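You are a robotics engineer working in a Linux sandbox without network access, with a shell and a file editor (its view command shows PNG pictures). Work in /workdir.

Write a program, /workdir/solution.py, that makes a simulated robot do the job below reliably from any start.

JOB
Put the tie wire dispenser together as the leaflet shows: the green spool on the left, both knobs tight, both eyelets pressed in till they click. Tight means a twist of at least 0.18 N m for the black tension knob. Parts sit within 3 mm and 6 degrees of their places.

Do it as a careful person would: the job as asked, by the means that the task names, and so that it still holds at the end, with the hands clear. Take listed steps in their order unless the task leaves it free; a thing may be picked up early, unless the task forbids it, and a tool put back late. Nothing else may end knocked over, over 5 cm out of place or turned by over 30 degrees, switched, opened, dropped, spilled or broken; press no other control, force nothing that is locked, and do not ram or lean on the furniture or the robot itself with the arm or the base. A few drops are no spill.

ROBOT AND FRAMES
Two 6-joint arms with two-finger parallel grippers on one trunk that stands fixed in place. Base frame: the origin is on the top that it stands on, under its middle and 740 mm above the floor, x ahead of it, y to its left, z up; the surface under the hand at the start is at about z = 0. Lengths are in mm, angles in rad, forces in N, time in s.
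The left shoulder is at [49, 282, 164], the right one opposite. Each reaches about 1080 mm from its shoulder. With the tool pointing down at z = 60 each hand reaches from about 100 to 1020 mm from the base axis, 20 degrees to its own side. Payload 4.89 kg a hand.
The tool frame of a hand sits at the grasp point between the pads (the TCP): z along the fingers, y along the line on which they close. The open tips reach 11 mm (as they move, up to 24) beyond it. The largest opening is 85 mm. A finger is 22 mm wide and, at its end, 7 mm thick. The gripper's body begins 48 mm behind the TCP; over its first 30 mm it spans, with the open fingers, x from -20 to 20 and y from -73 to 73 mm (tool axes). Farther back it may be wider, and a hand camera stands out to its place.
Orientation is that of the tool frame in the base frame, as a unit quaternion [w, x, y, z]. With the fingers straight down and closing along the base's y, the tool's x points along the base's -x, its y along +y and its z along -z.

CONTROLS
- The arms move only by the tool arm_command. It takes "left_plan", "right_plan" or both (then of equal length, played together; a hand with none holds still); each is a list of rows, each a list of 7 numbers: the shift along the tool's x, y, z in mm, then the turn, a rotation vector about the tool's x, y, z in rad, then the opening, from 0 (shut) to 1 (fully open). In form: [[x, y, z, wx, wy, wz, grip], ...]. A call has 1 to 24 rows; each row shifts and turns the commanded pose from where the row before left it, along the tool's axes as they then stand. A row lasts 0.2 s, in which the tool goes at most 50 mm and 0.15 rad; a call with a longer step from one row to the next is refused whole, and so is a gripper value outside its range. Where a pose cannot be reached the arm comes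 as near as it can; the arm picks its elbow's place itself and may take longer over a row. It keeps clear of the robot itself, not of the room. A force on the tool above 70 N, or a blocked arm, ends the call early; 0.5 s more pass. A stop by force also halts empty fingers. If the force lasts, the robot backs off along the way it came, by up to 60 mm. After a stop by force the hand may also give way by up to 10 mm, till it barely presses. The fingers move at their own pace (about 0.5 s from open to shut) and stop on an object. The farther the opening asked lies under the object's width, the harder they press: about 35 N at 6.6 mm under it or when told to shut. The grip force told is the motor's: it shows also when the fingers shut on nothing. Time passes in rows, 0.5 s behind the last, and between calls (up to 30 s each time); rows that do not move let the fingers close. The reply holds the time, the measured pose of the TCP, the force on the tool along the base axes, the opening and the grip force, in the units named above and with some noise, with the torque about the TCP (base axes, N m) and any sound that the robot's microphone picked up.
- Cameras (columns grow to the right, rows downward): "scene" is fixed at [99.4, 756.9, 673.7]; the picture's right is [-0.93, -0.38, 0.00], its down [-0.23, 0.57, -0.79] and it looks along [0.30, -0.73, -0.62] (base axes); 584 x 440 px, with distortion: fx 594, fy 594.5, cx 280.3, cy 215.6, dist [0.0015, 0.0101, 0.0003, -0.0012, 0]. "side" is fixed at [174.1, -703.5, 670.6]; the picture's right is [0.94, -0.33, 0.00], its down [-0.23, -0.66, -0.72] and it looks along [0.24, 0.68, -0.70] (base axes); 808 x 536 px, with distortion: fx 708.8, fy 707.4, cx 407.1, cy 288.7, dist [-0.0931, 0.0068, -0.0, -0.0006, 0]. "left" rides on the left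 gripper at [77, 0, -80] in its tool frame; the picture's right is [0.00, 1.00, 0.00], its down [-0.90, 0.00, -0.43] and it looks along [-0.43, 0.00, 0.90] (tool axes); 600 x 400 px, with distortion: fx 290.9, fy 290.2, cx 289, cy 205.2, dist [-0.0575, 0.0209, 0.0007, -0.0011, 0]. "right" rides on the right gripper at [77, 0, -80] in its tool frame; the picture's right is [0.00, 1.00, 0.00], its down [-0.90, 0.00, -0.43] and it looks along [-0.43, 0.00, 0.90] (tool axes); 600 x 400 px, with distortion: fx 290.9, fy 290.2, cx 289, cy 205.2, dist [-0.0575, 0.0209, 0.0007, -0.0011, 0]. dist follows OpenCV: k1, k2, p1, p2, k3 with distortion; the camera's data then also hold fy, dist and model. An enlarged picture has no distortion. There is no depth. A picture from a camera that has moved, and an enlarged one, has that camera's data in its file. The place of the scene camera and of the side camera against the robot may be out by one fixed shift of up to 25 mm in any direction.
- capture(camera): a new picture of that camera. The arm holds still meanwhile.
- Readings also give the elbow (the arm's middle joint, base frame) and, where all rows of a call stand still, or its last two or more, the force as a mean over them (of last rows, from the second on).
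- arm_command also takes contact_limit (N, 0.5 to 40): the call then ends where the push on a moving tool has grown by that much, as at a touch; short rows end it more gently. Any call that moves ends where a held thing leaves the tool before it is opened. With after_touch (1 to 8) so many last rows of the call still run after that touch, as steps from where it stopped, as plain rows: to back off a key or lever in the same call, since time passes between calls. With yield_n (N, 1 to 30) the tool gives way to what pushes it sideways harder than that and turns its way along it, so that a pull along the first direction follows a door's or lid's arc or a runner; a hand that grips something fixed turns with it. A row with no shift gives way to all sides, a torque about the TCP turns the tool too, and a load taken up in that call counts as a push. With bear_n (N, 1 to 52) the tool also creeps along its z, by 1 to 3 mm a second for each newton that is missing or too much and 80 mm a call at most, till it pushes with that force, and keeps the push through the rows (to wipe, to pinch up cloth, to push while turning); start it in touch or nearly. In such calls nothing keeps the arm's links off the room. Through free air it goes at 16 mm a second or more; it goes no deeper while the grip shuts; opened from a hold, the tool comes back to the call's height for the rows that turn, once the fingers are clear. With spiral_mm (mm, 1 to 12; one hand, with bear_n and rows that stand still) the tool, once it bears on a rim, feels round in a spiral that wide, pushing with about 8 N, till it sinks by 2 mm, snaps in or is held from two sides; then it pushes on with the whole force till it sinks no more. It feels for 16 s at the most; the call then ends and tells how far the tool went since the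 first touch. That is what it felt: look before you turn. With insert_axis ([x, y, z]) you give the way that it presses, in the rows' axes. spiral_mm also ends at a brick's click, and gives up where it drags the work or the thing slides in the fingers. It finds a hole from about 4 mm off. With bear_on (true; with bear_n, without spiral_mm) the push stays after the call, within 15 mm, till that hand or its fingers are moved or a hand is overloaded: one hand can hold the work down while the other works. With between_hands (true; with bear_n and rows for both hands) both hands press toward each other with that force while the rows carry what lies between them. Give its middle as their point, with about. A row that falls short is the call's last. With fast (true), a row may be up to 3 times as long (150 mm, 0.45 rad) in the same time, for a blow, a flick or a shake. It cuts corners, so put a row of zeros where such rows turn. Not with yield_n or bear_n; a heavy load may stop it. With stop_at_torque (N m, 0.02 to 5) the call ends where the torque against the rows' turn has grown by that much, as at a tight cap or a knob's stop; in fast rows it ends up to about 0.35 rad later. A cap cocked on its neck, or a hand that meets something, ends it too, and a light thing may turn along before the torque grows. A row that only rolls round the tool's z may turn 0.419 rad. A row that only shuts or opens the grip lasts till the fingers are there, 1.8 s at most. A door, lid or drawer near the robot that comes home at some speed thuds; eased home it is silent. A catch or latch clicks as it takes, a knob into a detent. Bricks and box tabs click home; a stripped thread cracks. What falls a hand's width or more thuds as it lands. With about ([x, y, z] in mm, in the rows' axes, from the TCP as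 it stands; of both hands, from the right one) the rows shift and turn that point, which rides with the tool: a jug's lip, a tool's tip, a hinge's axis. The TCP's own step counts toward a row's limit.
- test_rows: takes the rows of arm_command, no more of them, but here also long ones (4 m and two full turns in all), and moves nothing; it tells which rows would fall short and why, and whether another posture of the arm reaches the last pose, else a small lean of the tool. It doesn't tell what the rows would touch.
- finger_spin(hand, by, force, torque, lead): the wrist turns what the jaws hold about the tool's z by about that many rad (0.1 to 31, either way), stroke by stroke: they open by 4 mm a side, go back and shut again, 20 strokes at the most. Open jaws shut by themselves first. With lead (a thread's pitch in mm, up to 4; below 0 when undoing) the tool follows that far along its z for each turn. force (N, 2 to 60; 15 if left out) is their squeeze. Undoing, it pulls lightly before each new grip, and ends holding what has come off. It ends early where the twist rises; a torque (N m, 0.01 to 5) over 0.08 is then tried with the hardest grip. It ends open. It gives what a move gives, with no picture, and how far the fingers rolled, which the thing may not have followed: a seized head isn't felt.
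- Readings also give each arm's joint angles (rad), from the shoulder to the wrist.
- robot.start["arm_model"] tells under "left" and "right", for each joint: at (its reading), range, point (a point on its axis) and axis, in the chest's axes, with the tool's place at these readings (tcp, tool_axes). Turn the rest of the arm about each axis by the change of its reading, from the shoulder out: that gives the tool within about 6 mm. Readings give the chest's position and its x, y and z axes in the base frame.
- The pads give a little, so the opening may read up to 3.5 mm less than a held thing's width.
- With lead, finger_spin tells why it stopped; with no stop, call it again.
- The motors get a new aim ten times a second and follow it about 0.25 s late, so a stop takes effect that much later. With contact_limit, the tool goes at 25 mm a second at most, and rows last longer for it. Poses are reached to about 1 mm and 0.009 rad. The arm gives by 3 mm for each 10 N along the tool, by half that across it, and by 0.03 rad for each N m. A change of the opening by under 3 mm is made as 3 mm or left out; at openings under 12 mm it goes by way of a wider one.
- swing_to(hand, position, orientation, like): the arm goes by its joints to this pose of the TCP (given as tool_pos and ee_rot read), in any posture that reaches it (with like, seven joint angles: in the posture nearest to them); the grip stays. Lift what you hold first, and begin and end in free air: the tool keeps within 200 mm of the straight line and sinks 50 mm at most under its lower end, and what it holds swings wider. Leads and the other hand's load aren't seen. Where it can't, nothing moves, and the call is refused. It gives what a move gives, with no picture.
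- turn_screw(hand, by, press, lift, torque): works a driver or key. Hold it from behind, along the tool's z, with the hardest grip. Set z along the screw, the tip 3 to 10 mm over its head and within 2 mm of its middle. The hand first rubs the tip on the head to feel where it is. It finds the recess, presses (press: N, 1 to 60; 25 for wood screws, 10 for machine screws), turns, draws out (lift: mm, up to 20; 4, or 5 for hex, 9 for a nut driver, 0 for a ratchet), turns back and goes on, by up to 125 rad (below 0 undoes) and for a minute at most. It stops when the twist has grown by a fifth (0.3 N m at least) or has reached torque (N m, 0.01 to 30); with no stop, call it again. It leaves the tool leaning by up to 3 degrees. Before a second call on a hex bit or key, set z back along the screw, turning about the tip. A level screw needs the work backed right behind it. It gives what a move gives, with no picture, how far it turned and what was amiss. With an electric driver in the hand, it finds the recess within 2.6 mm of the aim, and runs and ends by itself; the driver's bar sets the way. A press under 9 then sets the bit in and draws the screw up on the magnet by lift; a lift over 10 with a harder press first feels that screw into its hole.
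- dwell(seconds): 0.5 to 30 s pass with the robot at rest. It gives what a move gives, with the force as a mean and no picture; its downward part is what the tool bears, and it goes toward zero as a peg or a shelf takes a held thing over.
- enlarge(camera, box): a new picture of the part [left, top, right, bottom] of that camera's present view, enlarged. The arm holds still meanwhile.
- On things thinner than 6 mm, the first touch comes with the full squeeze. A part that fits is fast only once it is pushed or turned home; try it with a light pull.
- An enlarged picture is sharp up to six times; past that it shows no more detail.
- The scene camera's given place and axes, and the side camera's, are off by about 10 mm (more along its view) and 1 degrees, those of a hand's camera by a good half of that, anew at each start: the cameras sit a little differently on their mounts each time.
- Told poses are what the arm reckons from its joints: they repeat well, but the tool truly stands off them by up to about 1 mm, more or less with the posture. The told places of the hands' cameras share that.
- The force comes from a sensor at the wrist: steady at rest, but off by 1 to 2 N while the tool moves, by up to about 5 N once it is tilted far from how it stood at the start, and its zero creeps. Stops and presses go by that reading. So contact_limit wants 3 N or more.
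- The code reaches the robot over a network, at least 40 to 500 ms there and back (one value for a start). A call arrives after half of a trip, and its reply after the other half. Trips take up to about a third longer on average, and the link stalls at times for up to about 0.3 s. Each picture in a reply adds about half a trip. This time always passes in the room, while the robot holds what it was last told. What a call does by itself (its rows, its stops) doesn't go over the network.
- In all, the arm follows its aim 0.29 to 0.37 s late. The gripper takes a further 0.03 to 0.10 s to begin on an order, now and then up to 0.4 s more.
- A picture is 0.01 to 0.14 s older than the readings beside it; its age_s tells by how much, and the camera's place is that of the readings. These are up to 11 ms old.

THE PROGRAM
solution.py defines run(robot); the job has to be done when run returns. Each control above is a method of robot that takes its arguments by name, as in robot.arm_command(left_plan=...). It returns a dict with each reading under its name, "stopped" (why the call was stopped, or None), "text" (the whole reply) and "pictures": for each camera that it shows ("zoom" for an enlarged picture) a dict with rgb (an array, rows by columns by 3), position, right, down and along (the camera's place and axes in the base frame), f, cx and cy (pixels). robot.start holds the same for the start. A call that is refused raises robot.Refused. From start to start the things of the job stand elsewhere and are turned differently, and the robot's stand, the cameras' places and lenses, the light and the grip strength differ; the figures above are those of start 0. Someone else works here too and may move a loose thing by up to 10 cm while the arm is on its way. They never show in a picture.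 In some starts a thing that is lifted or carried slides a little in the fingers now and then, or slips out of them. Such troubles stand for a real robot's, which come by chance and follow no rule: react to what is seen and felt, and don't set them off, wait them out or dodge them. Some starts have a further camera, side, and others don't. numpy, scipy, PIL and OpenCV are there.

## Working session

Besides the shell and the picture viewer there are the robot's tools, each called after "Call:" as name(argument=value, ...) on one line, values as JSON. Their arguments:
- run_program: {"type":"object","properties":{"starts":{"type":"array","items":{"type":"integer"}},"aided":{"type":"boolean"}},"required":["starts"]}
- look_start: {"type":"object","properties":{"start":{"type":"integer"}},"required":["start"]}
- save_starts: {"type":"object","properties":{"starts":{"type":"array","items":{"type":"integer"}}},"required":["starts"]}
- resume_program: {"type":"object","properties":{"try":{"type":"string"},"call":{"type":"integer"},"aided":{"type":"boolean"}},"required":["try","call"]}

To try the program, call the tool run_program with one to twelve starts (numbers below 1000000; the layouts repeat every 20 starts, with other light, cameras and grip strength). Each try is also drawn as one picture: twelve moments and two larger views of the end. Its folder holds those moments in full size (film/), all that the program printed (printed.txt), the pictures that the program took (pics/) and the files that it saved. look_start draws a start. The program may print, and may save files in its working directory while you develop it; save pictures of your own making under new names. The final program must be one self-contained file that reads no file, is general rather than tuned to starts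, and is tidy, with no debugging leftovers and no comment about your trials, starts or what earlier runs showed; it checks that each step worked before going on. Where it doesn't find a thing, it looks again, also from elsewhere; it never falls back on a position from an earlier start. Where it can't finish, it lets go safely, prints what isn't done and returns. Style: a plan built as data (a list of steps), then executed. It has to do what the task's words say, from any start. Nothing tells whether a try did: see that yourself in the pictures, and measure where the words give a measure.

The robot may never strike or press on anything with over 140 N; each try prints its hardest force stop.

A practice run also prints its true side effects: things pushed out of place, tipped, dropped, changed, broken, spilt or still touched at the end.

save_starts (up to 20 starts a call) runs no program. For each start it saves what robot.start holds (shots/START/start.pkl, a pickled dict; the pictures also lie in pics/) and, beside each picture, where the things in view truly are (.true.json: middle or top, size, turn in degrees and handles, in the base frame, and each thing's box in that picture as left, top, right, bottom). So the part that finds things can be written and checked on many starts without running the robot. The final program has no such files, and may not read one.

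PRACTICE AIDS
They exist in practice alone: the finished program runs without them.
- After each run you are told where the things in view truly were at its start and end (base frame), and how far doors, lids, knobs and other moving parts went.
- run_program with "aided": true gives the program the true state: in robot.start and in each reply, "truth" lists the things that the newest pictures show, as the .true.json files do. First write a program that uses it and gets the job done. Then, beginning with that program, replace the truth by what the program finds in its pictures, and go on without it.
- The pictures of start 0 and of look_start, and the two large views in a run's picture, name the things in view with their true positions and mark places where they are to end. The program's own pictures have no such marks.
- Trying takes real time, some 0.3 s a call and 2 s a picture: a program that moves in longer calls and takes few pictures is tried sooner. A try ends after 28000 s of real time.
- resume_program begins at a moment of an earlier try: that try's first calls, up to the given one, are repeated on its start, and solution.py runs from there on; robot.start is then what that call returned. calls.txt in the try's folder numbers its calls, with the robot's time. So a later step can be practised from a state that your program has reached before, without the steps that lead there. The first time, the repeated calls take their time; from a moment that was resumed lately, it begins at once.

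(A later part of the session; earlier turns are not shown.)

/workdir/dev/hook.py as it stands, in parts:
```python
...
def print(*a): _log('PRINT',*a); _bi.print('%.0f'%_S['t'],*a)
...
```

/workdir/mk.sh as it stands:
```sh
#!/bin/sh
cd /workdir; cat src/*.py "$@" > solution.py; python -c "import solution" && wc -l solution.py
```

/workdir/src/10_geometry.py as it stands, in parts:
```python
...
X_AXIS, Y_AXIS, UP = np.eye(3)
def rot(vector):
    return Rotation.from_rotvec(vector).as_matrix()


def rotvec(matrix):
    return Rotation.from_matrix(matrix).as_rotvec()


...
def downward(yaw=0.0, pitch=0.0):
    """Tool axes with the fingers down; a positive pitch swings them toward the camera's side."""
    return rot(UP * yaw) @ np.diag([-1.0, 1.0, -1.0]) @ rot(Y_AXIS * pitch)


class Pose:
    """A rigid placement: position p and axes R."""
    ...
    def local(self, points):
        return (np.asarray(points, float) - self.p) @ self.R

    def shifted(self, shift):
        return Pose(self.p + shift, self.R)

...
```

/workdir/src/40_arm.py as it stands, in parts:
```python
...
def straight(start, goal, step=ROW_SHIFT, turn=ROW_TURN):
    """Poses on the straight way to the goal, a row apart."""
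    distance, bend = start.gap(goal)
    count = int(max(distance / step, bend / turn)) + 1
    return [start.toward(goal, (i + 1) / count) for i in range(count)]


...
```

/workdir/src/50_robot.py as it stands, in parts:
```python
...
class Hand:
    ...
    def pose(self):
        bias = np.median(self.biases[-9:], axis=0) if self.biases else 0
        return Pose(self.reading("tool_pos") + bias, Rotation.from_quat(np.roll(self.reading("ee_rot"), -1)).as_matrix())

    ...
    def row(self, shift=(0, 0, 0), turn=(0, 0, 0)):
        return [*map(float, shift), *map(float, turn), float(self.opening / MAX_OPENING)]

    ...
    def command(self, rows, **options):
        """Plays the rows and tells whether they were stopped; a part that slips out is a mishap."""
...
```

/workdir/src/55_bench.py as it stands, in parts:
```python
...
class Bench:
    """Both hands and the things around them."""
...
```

View /tmp/o.png

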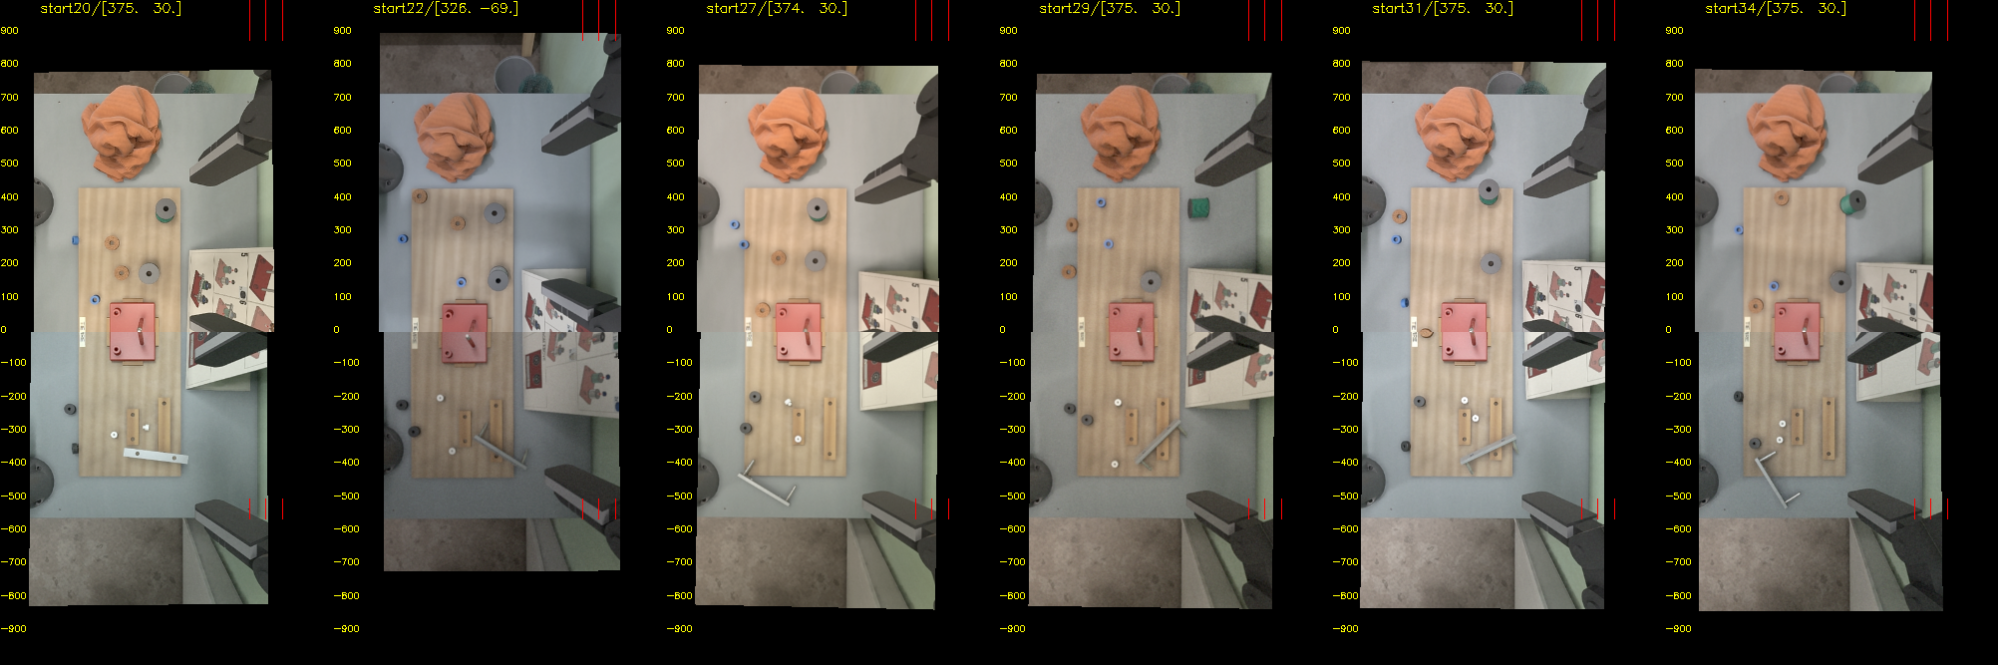

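```bash
cd /workdir && awk '$1>140 && $1<215' runs/011_start19/log.txt | grep -v "^ *[0-9.]* *[!<] " | cut -c1-220; grep recognise runs/011_start3/log.txt | head -32| cut -c1-200
```

```text
 142.0       c128 L 16  [401.2 619.8 400.8] F [-0.2 -0.3 -0.6] Tz 0.000 w 85.0 g 0.1 j6 -0.88   
 143.1       c129 L 2  [401.4 619.6 399.7] F [-0.4 -0.1 -0.8] Tz 0.000 w 85.0 g 0.0 j6 -0.88   
 143.1      > travel right [172.  -32.4 123.1] z[ 0.  0. -1.] 85.00
 148.4       c131 R 20  [173.4 -32.  121.6] F [ 0.  -0.5  0.3] Tz -0.010 w 85.0 g 0.0 j6 -0.62   
 149.5       c132 R 2  [172.6 -32.7 122.4] F [0. 0. 0.] Tz -0.020 w 85.0 g 0.1 j6 -0.62   
 149.5      #028 recognise <brake pad [172.  -16.2   8. ] z[0. 0. 1.]> -> <brake pad [171.9 -15.2   6.1] z[ 0. -0.  1.]> m 0.94 err [-0.1 -0.2  1.1] tilt 0/0  0.2s
 149.5      > travel right [155.7 -15.2 121.2] z[ 0.  0. -1.] 85.00
 153.6       c135 R 13  [155.3 -15.4 121. ] F [ 0.  -0.2 -0.5] Tz -0.010 w 85.0 g 0.0 j6 1.01   
 154.7       c136 R 2  [155.  -14.5 121.1] F [ 0.2 -0.1 -0.3] Tz -0.020 w 85.0 g 0.1 j6 1.01   
 154.7      #029 recognise <brake pad [171.9 -15.2   6.1] z[0. 0. 1.]> -> <brake pad [171.9 -15.    6. ] z[-0. -0.  1.]> m 0.94 0.93 err [-0.1  0.   1. ] tilt 0/0  0.5s
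 154.7     > pick_up <brake pad [172.7 -15.    4.4] z[-0. -0.  1.]> <seat brake pad -48> <goal [402.2 -17.8  36.3]> right
 154.7      > plan_fetch <brake pad [172.7 -15.    4.4] z[-0. -0.  1.]> <seat brake pad -48> <goal [402.2 -17.8  36.3]> right
 154.7      > grasp right <brake pad [172.7 -15.    4.4] z[-0. -0.  1.]> <top tau 0 held [ 0.   0.  19.2] z[ 0.  0. -1.]> 60 <brake pad [172.7 -15.    4.4] z[-0. -0.  1.]>
 154.7       > travel right [172.7 -15.   83.6] z[ 0.  0. -1.] 60 [[172.7 -15.   23.6] z[ 0.  0. -1.]]
 157.9        c139 R 6  [172.6 -15.   84. ] F [-0.3  0.1  0.2] Tz 0.010 w 60.1 g 0.2 j6 0.30   
 159.0        c140 R 2  [172.7 -15.2  82.8] F [-0.5  0.  -0.2] Tz 0.000 w 60.1 g 0.1 j6 0.30   
 159.0       #030 refit <brake pad [172.7 -15.    4.4] z[-0. -0.  1.]> -> <brake pad [172.4 -14.9   4.4] z[-0. -0.  1.]> m 0.88 err [ 0.4  0.1 -0.6] tilt 0/0  0.0s
 160.3       c142 R 2  [172.3 -14.1  46.6] F [-0.2 -0.1 -0.2] Tz 0.010 w 60.1 g 0.0 j6 0.29   
 161.3       c143 R 1  [172.  -14.5  46.5] F [-0.1 -0.1  0. ] Tz -0.010 w 60.1 g 0.0 j6 0.30   
 163.4       c144 R 6 {'contact_limit': 6.0} [172.1 -14.3  23.7] F [-0.1 -0.1 -0.1] Tz 0.000 w 60.1 g 0.1 j6 0.30   
 164.5       c145 R 1  [172.1 -14.3  23.7] F [-0.3  0.3  0.2] Tz 0.010 w 32.0 g 0.0 j6 0.29   
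 165.6       c146 R 1  [172.1 -14.3  23.7] F [-0.1  0.1  0. ] Tz 0.000 w 60.1 g 0.1 j6 0.29   
 166.9       c147 R 3  [172.2 -15.2  83.8] F [-0.1 -0.1 -0.6] Tz 0.000 w 60.1 g 0.1 j6 0.30   
 166.9  PRINT right brake pad: the fingers missed the brake pad
 166.9  > recover
 167.8   c148 L 1  [401.3 619.6 399.7] F [-0.2 -0.1 -0.3] Tz 0.020 w 85.0 g 0.2 j6 -0.88   
 168.9   c149 R 1  [172.2 -15.2  83.5] F [ 0.1 -0.1 -0.4] Tz 0.000 w 69.8 g 0.0 j6 0.30   
 171.2   c150 R 8  [172.9 -15.5 199.8] F [ 0.4  0.1 -0.3] Tz -0.010 w 69.8 g 0.0 j6 0.29   
 171.2  > slide_on <seat brake pad -48>
 171.2   > put_in <seat brake pad -48> 37.00 8
 171.2    > fetch <seat brake pad -48>
 171.2     > inspect right <brake pad [172.7 -15.    4.4] z[-0. -0.  1.]>
 171.2      > travel right [183.7  -8.6 119.9] z[-0.214 -0.124 -0.969] 85.00
 172.8       c152 R 3  [183.1  -8.2 119.6] F [ 0.1 -0.3  0.8] Tz -0.010 w 85.0 g 0.0 j6 0.37   
 174.0       c153 R 2  [184.   -8.  119.4] F [-0.1 -0.4  0.5] Tz 0.000 w 85.0 g 0.1 j6 0.37   
 174.0      #031 recognise <brake pad [172.7 -15.    4.4] z[0. 0. 1.]> -> None  0.2s
 174.0      > travel right [172.7 -59.2 111.9] z[ 0.     0.247 -0.969] 85.00
 177.4       c156 R 10  [172.6 -59.2 111.9] F [ 0.2  0.4 -0.5] Tz -0.020 w 85.0 g 0.2 j6 -0.77   
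 178.5       c157 R 2  [172.6 -58.8 112.1] F [ 0.2  0.1 -0.4] Tz -0.020 w 85.0 g 0.0 j6 -0.77   
 178.5      #032 recognise <brake pad [172.7 -15.    4.4] z[0. 0. 1.]> -> None  0.5s
 178.5  PRINT right brake pad: the brake pad isn't where it was seen
 178.5  > recover
 180.1   c159 L 1  [401.4 619.7 399.7] F [-0.1  0.  -0.3] Tz 0.010 w 85.0 g 0.2 j6 -0.88   
 181.0   c160 R 1  [172.5 -58.8 112.1] F [ 0.2  0.1 -0.3] Tz -0.020 w 85.0 g 0.1 j6 -0.77   
 182.9   c161 R 6  [172.6 -59.  200.1] F [-0.1  0.3 -0.8] Tz -0.030 w 85.0 g 0.0 j6 -0.77   
 182.9  > slide_on <seat brake pad -48>
 182.9   > put_in <seat brake pad -48> 37.00 8
 182.9    > fetch <seat brake pad -48>
 182.9     > search [brake pad]
 182.9      > overlook 0
 182.9       > travel right [ 369.5 -259.9  423.4] z[-0.247  0.    -0.969] 85.00
 186.6        c163 R 13  [ 369.8 -259.   423.2] F [-0.2 -0.2  0.6] Tz -0.010 w 85.0 g 0.2 j6 0.07   
 187.7        c164 R 2  [ 369.7 -259.   423.4] F [ 0.2 -0.1  0.3] Tz -0.020 w 85.0 g 0.1 j6 0.07   
 187.7       > travel left [369.5 320.1 423.4] z[-0.247  0.    -0.969] 85.00
 190.2        c166 L 8  [371.1 319.7 424.4] F [ 0.2 -0.2 -0.2] Tz -0.040 w 85.0 g 0.0 j6 -0.08   
 191.3        c167 L 2  [370.7 320.8 423.1] F [ 0.  -0.7 -0.7] Tz -0.050 w 85.0 g 0.0 j6 -0.10   
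 191.3      #033 recognise <brake pad [140.5  64.   22. ] z[0. 0. 1.]> -> <brake pad [135.1  57.2   6.6] z[0. 0. 1.]> m 0.87 err [1.1 1.2 1.6] tilt 0/0  0.2s
 191.3     > inspect left <brake pad [135.1  57.2   6.6] z[0. 0. 1.]>
 191.3      > travel right [ 400. -620.  400.] z[ 0.  0. -1.] 85.00
 196.4       c174 R 10  [ 398.8 -619.4  400.4] F [ 0.1 -0.1 -0.6] Tz 0.000 w 85.0 g 0.0 j6 -0.88   
 197.5       c175 R 2  [ 399.4 -620.4  399.3] F [-0.2  0.3 -0.1] Tz -0.010 w 85.0 g 0.1 j6 -0.88   
 197.5      > travel left [152.6  26.9 117.4] z[-0.215  0.373 -0.902] 85.00
 201.2       c177 L 13  [154.   27.7 116.2] F [-0.2 -0.1 -0.3] Tz -0.030 w 85.0 g 0.1 j6 -0.03   
 202.3       c178 L 2  [153.5  27.7 118.3] F [-0.1  0.1 -0.3] Tz -0.030 w 85.0 g 0.1 j6 -0.04   
 202.3      #034 recognise <brake pad [135.1  57.2   6.6] z[0. 0. 1.]> -> <brake pad [133.5  55.3   6.4] z[-0.  0.  1.]> m 0.98 err [-0.5 -0.7  1.4] tilt 0/0  0.2s
 202.3      > travel left [133.5  99.4 113.9] z[-0.    -0.247 -0.969] 85.00
 205.7       c181 L 9  [133.5  99.8 114. ] F [ 0.6 -0.1 -0.2] Tz -0.040 w 85.0 g 0.0 j6 -0.77   
 206.8       c182 L 2  [135.2  99.1 114.1] F [ 0.3 -0.7 -0.4] Tz -0.030 w 85.0 g 0.0 j6 -0.79   
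 206.8      #035 recognise <brake pad [133.5  55.3   6.4] z[0. 0. 1.]> -> <brake pad [133.3  55.5   5.3] z[0. 0. 1.]> m 0.95 0.89 err [-0.7 -0.5  0.3] tilt 0/0  0.6s
 206.8     > pick_up <brake pad [133.3  54.7   4.4] z[0. 0. 1.]> <seat brake pad -48> <goal [402.2 -17.8  36.3]> left
 206.8      > plan_fetch <brake pad [133.3  54.7   4.4] z[0. 0. 1.]> <seat brake pad -48> <goal [402.2 -17.8  36.3]> left
 206.8      > grasp left <brake pad [133.3  54.7   4.4] z[0. 0. 1.]> <top tau 0 held [ 0.   0.  19.2] z[ 0.  0. -1.]> 60 <brake pad [133.3  54.7   4.4] z[0. 0. 1.]>
 206.8       > travel left [133.3  54.7  83.6] z[-0. -0. -1.] 60 [[133.3  54.7  23.6] z[-0. -0. -1.]]
 212.0        c185 L 15  [134.2  55.7  84.2] F [ 0.2 -0.1 -0.2] Tz 0.010 w 60.5 g 0.2 j6 0.65   
 213.1        c186 L 2  [133.4  54.2  84.2] F [ 0.1 -0.5 -0.3] Tz 0.010 w 60.5 g 0.1 j6 0.67   
 213.1       #036 refit <brake pad [133.3  54.7   4.4] z[0. 0. 1.]> -> <brake pad [133.7  55.5   4.4] z[-0.  0.  1.]> m 0.82 err [-0.3 -0.5 -0.6] tilt 0/0  0.0s
 214.4       c188 L 2  [135.4  55.9  47.1] F [ 0.2 -0.4  0.2] Tz 0.010 w 60.5 g 0.0 j6 0.65   
  74.3    #003 recognise <green spool [ 40. -17.  22.] z[0. 0. 1.]> -> None  0.3s
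  74.3    #004 recognise <green spool [383.5 424.   22. ] z[0. 0. 1.]> -> <green spool [374.3 420.   45.9] z[-0. -0.  1.]> m 0.82 err [-1.8 -1.   6.9] tilt 0/0  0.4s
  74.3    #005 recognise <bare spool [385.  530.5  22. ] z[0. 0. 1.]> -> None  0.4s
  74.3    #006 recognise <bare spool [418. 232.  22.] z[0. 0. 1.]> -> <bare spool [424.4 233.2  43.9] z[-0.  0.  1.]> m 0.82 err [-1.6  1.2  4.9] tilt 0/0  0.5s
  74.3    #007 recognise <brake pad [191.5 170.5  22. ] z[0. 0. 1.]> -> <brake pad [191.6 170.8  21.6] z[0. 0. 1.]> m 0.94 err [0.6 0.8 2.6] tilt 0/0  0.3s
  74.3    #008 recognise <brake pad [ 325.  -213.5   22. ] z[0. 0. 1.]> -> None  0.2s
  74.3    #009 recognise <brake pad [134.5 251.5  22. ] z[0. 0. 1.]> -> <brake pad [121.9 245.4   4.2] z[ 0. -0.  1.]> m 0.64 err [-0.1 -0.6 -0.8] tilt 0/0  0.2s
  74.3    #010 recognise <thrust collar [314.5 449.5  22. ] z[0. 0. 1.]> -> <thrust collar [314.1 449.8  24. ] z[-0.134 -0.147  0.98 ]> m 0.93 err [ 0.1 -0.2  4. ] tilt 11/0  0.3s
  74.3    #011 recognise <thrust collar [184.  260.5  22. ] z[0. 0. 1.]> -> <thrust collar [185.6 262.5  24.1] z[0. 0. 1.]> m 0.86 err [0.6 0.5 4.1] tilt 0/0  0.3s
  74.3    #012 recognise <tension knob [ 157.  -222.5   22. ] z[0. 0. 1.]> -> <tension knob [ 154.5 -220.7   17.4] z[-0.865  0.036  0.501]> m 0.81 err [0.7 0.2 1.1] tilt 60/59  0.4s
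  74.3    #013 recognise <tension knob [ 388. -305.   22.] z[0. 0. 1.]> -> None  0.4s
  74.3    #014 recognise <tension knob [ 392.5 -483.5   22. ] z[0. 0. 1.]> -> None  0.3s
  74.3    #015 recognise <tension knob [ 40.  -24.5  22. ] z[0. 0. 1.]> -> None  0.2s
  74.3    #016 recognise <tension knob [103.  371.5  22. ] z[0. 0. 1.]> -> None  0.4s
  74.3    #017 recognise <guide eyelet [242.5 -86.   22. ] z[0. 0. 1.]> -> <guide eyelet [243.3 -88.5  27.7] z[ 0. -0.  1.]> m 0.95 err [0.3 0.5 1.2] tilt 0/0  0.4s
  74.3    #018 recognise <guide eyelet [ 59.5 347.5  22. ] z[0. 0. 1.]> -> None  0.3s
  74.3    #019 recognise <guide eyelet [ 274.  -219.5   22. ] z[0. 0. 1.]> -> <guide eyelet [ 274.7 -219.    32.3] z[-0.  0.  1.]> m 0.98 err [0.7 1.  5.8] tilt 0/0  0.4s
  74.3    #020 recognise <guide bridge [ 305.1 -315.6   65. ] z[0.139 0.004 0.99 ]> -> <guide bridge [ 305.4 -326.    64.8] z[-0.034  0.262  0.964]> m 0.93 err [ 2.2 -7.6 -2.3] tilt 15/0  0.7s
 100.9    #021 recognise <tension knob [ 197.5 -113.    22. ] z[0. 0. 1.]> -> <tension knob [ 196.2 -110.6   25.6] z[-0. -0.  1.]> m 0.85 err [1.2 0.4 1. ] tilt 0/0  0.4s
 113.0      #022 recognise <brake pad [191.6 170.8  21.6] z[0. 0. 1.]> -> <brake pad [191.5 169.   20.1] z[-0. -0.  1.]> m 0.99 err [ 0.5 -1.   1.1] tilt 0/0  0.3s
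 117.6      #023 recognise <brake pad [191.5 169.   20.1] z[0. 0. 1.]> -> <brake pad [191.2 169.1  18.6] z[-0. -0.  1.]> m 0.94 0.90 err [ 0.2 -0.9 -0.4] tilt 0/0  0.7s
 157.6      #028 recognise <brake pad [121.9 245.4   4.2] z[0. 0. 1.]> -> <brake pad [122.5 245.2   5.6] z[-0. -0.  1.]> m 0.99 err [ 0.5 -0.8  0.6] tilt 0/0  0.2s
 163.0      #029 recognise <brake pad [122.5 245.2   5.6] z[0. 0. 1.]> -> <brake pad [122.3 245.3   4.7] z[-0. -0.  1.]> m 0.97 0.90 err [ 0.3 -0.7 -0.3] tilt 0/0  0.6s
 219.8      #034 recognise <green spool [374.3 420.   45.9] z[0. 0. 1.]> -> <green spool [376.7 420.2  41.2] z[-0.  0.  1.]> m 0.88 err [ 0.6 -0.8  2.2] tilt 0/0  0.3s
 224.4      #035 recognise <green spool [376.7 420.2  41.2] z[0. 0. 1.]> -> <green spool [376.  420.2  40.6] z[-0.  0.  1.]> m 0.86 0.77 err [ 0.  -0.8  1.6] tilt 0/0  0.8s
 265.4      #040 recognise <bare spool [424.4 233.2  43.9] z[0. 0. 1.]> -> <bare spool [425.4 231.5  40.9] z[-0. -0.  1.]> m 0.81 err [-0.7 -0.5  1.9] tilt 0/0  0.4s
 271.5      #041 recognise <bare spool [425.4 231.5  40.9] z[0. 0. 1.]> -> <bare spool [425.8 231.6  40.7] z[ 0. -0.  1.]> m 0.80 0.81 err [-0.2 -0.4  1.7] tilt 0/0  1.2s
 310.9      #046 recognise <thrust collar [314.1 449.8  24. ] z[0. 0. 1.]> -> <thrust collar [314.1 449.6  22.4] z[-0. -0.  1.]> m 0.98 err [ 0.1 -0.4  2.4] tilt 0/0  0.2s
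 315.5      #047 recognise <thrust collar [314.1 449.6  22.4] z[0. 0. 1.]> -> <thrust collar [314.  449.6  20.1] z[-0. -0.  1.]> m 0.94 0.93 err [ 0.  -0.4  0.1] tilt 0/0  0.6s
```

```bash
cd /workdir && cat > dev/e7.py <<'EOF'

def run(robot):
    np.set_printoptions(precision=2,suppress=True,linewidth=200)
    b=Bench(robot); h=b.hands[1]; cmd=h.pose; rng=np.random.default_rng(1); f=open('o.txt','w')
    def go(tag,poses,**o):
        nonlocal cmd
        rows=[h.row(a.local(c.p),rotvec(a.R.T@c.R)) for a,c in zip([cmd]+poses,poses)]
        h.command(rows,**o); cmd=poses[-1]; print(tag,len(rows),h.pose.p-cmd.p,1000*rotvec(h.pose.R@cmd.R.T),h.readings['stopped'] or '',file=f,flush=True)
    P=Pose([380,-150,250],downward())
    go('far',straight(cmd,P))
    for i in range(3): go('zero',[cmd])
    for d in (.02,.1,.3,1,3):
        for i in range(4): go('dz%.2f'%d,[cmd.shifted(-UP*d)])
    for i in range(6): go('dx',[cmd.shifted(X_AXIS*.5*(-1)**i)])
    for i in range(4): go('lim',straight(cmd,cmd.shifted(UP*20*(-1)**i),4.5),contact_limit=6)
    for i in range(3): go('roll',[cmd@Pose(R=rot(UP*.3))])
    for i in range(8):
        T=Pose([380+rng.uniform(-60,60),rng.uniform(-350,0),rng.uniform(230,330)],downward(rng.uniform(-1,1),rng.uniform(-.4,.4)))
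        go('far',straight(cmd,T)); go('zero',[cmd])
    for i in range(3): h.opening=(40,80,20)[i]; go('grip',[cmd])
EOF
./mk.sh dev/e7.py
```

```text
1871 solution.py
```

Call:
run_program(starts=[3], aided=true)

```text
start 3: the program ran to its end; ended at 76 s after 56 calls; force stops 0; side effects: none; picture: runs/012_start3/film.png
truly, at the start (base frame, mm): wire guide bridge middle [304.0, -325.0, 43.0], turned 3.0 degrees; cork brake pad middle [122.0, 246.0, 5.0], turned 140.0 degrees; green wire spool middle [376.0, 421.0, 39.0], turned 89.0 degrees; blue thrust collar middle [314.0, 450.0, 20.0], turned 60.0 degrees; cork brake pad middle [191.0, 170.0, 19.0], turned 31.0 degrees; bare wire spool middle [426.0, 232.0, 39.0], turned -96.0 degrees; blue thrust collar middle [185.0, 262.0, 20.0], turned -53.0 degrees; black tension knob middle [195.0, -111.0, 22.0], turned 28.0 degrees; white guide eyelet middle [243.0, -89.0, 23.0], turned 53.0 degrees; black tension knob middle [156.0, -221.0, 15.0], turned -155.0 degrees; white guide eyelet middle [274.0, -220.0, 23.0], turned 10.0 degrees; tie wire leaflet middle [591.0, 5.0, 133.0], turned -87.0 degrees; red dispenser foot middle [325.0, 80.0, 62.0], turned -90.0 degrees; tie wire work board middle [315.0, 80.0, 14.0], turned -90.0 degrees; orange work t-shirt middle [304.0, 658.0, 40.0], its own corners (two of the hem, then the upper outer ends) [[307.0, 776.0, 7.0], [315.0, 640.0, 1.0], [197.0, 757.0, 5.0], [370.0, 737.0, 1.0]], the middle of its top edge [284.0, 529.0, 10.0], 13% lying open
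truly, at the end (base frame, mm): wire guide bridge middle [304.0, -325.0, 43.0], turned 3.0 degrees; cork brake pad middle [122.0, 246.0, 5.0], turned 140.0 degrees; green wire spool middle [376.0, 421.0, 39.0], turned 89.0 degrees; blue thrust collar middle [314.0, 450.0, 20.0], turned 60.0 degrees; cork brake pad middle [191.0, 170.0, 19.0], turned 31.0 degrees; bare wire spool middle [426.0, 232.0, 39.0], turned -96.0 degrees; blue thrust collar middle [185.0, 262.0, 20.0], turned -53.0 degrees; black tension knob middle [195.0, -111.0, 22.0], turned 28.0 degrees; white guide eyelet middle [243.0, -89.0, 23.0], turned 53.0 degrees; black tension knob middle [156.0, -221.0, 15.0], turned -155.0 degrees; white guide eyelet middle [274.0, -220.0, 23.0], turned 10.0 degrees; tie wire leaflet middle [591.0, 5.0, 133.0], turned -87.0 degrees; orange work t-shirt middle [304.0, 658.0, 40.0], its own corners (two of the hem, then the upper outer ends) [[307.0, 776.0, 7.0], [315.0, 640.0, 1.0], [197.0, 757.0, 5.0], [370.0, 737.0, 1.0]], the middle of its top edge [284.0, 529.0, 10.0], 13% lying open
```

```bash
cd /workdir && cat runs/012_start3/o.txt
```

```text
far 4 [-0.9 -0.2  0.1] [ 0. -2.  0.] 
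zero 1 [-0.4 -0.1  0.1] [0. 0. 0.] 
zero 1 [-0.4 -0.1  0.1] [0. 0. 0.] 
zero 1 [-0.4 -0.1  0.1] [0. 0. 0.] 
dz0.02 1 [-0.4  -0.1   0.12] [0. 0. 0.] 
dz0.02 1 [-0.4  -0.1   0.14] [0. 0. 0.] 
dz0.02 1 [-0.4  -0.1   0.16] [0. 0. 0.] 
dz0.02 1 [-0.4  -0.1   0.18] [0. 0. 0.] 
dz0.10 1 [-0.4  -0.1   0.28] [0. 0. 0.] 
dz0.10 1 [-0.4  -0.1   0.38] [0. 0. 0.] 
dz0.10 1 [-0.4  -0.1   0.48] [0. 0. 0.] 
dz0.10 1 [-0.4  -0.1   0.58] [0. 0. 0.] 
dz0.30 1 [-0.1  -0.2  -0.42] [0. 0. 0.] 
dz0.30 1 [-0.2  -0.2  -0.02] [0. 0. 0.] 
dz0.30 1 [-0.2  -0.2   0.28] [0. 0. 0.] 
dz0.30 1 [-0.2  -0.2   0.58] [0. 0. 0.] 
dz1.00 1 [ 0.   -0.2   0.28] [0. 0. 0.] 
dz1.00 1 [-0.1  -0.2   0.28] [0. 0. 0.] 
dz1.00 1 [-0.2  -0.3   0.18] [0. 0. 0.] 
dz1.00 1 [-0.1  -0.3   0.08] [0. 0. 0.] 
dz3.00 1 [-0.2  -0.2  -0.12] [0. 0. 0.] 
dz3.00 1 [ 0.   -0.2  -0.42] [0. 0. 0.] 
dz3.00 1 [-0.2  -0.1   0.28] [0. 0. 0.] 
dz3.00 1 [-0.1   0.1   0.48] [0. 0. 0.] 
dx 1 [-0.6   0.    0.48] [0. 0. 0.] 
dx 1 [-0.1   0.1   0.48] [0. 0. 0.] 
dx 1 [-0.6   0.1   0.48] [0. 0. 0.] 
dx 1 [-0.1   0.1   0.48] [0. 0. 0.] 
dx 1 [-0.6   0.1   0.48] [0. 0. 0.] 
dx 1 [-0.1   0.1   0.48] [0. 0. 0.] 
lim 5 [-0.2  -0.2  -0.12] [0. 0. 0.] 
lim 5 [ 0.2  -0.1   0.18] [0. 0. 0.] 
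lim 5 [-0.1   0.   -0.32] [0. 0. 0.] 
lim 5 [ 0.4   0.1  -0.12] [0. 0. 0.] 
roll 1 [ 0.4   0.2  -0.12] [ 0.    0.   -1.04] 
roll 1 [ 0.4   0.2  -0.12] [ 0.    0.   -4.93] 
roll 1 [ 0.4   0.2  -0.22] [0.   0.   0.42] 
far 14 [-0.32  0.34 -0.02] [-0.06 -2.87  1.11] 
zero 1 [-0.32  0.14  0.08] [ 2.74 -3.74 -0.61] 
far 7 [ 0.1  -0.5  -0.32] [5.1  1.48 1.63] 
zero 1 [ 0.1  -0.2  -0.32] [3.13 1.38 1.25] 
far 4 [-0.22  0.15  0.43] [ 1.06  1.17 -1.12] 
zero 1 [-0.22  0.45  0.43] [-2.62  0.09 -3.34] 
far 9 [-0.52  0.29  0.39] [-2.5   0.32 -0.43] 
zero 1 [-0.32  0.39  0.19] [-1.18 -2.17 -0.19] 
far 13 [-0.14  0.36  0.48] [-1.36  1.77 -1.55] 
zero 1 [-0.14  0.46  0.48] [-1.36  1.77 -1.55] 
far 13 [ 0.23 -0.23  0.11] [-3.02  0.77 -3.53] 
zero 1 [ 0.13 -0.33  0.01] [-2.67  0.65 -1.68] 
far 10 [-0.13  0.05  0.35] [-1.   -1.26  0.28] 
zero 1 [-0.53  0.25  0.25] [-3.32  0.26  4.73] 
far 6 [0.12 0.14 0.84] [-1.82  0.15 -0.25] 
zero 1 [-0.08  0.34  0.54] [-2.17  0.17  1.72] 
grip 1 [-0.08  0.34  0.54] [-2.17  0.17  1.72] 
grip 1 [-0.08  0.34  0.54] [-2.17  0.17  1.72] 
grip 1 [-0.08  0.34  0.44] [-2.17  0.17  1.72] 
```

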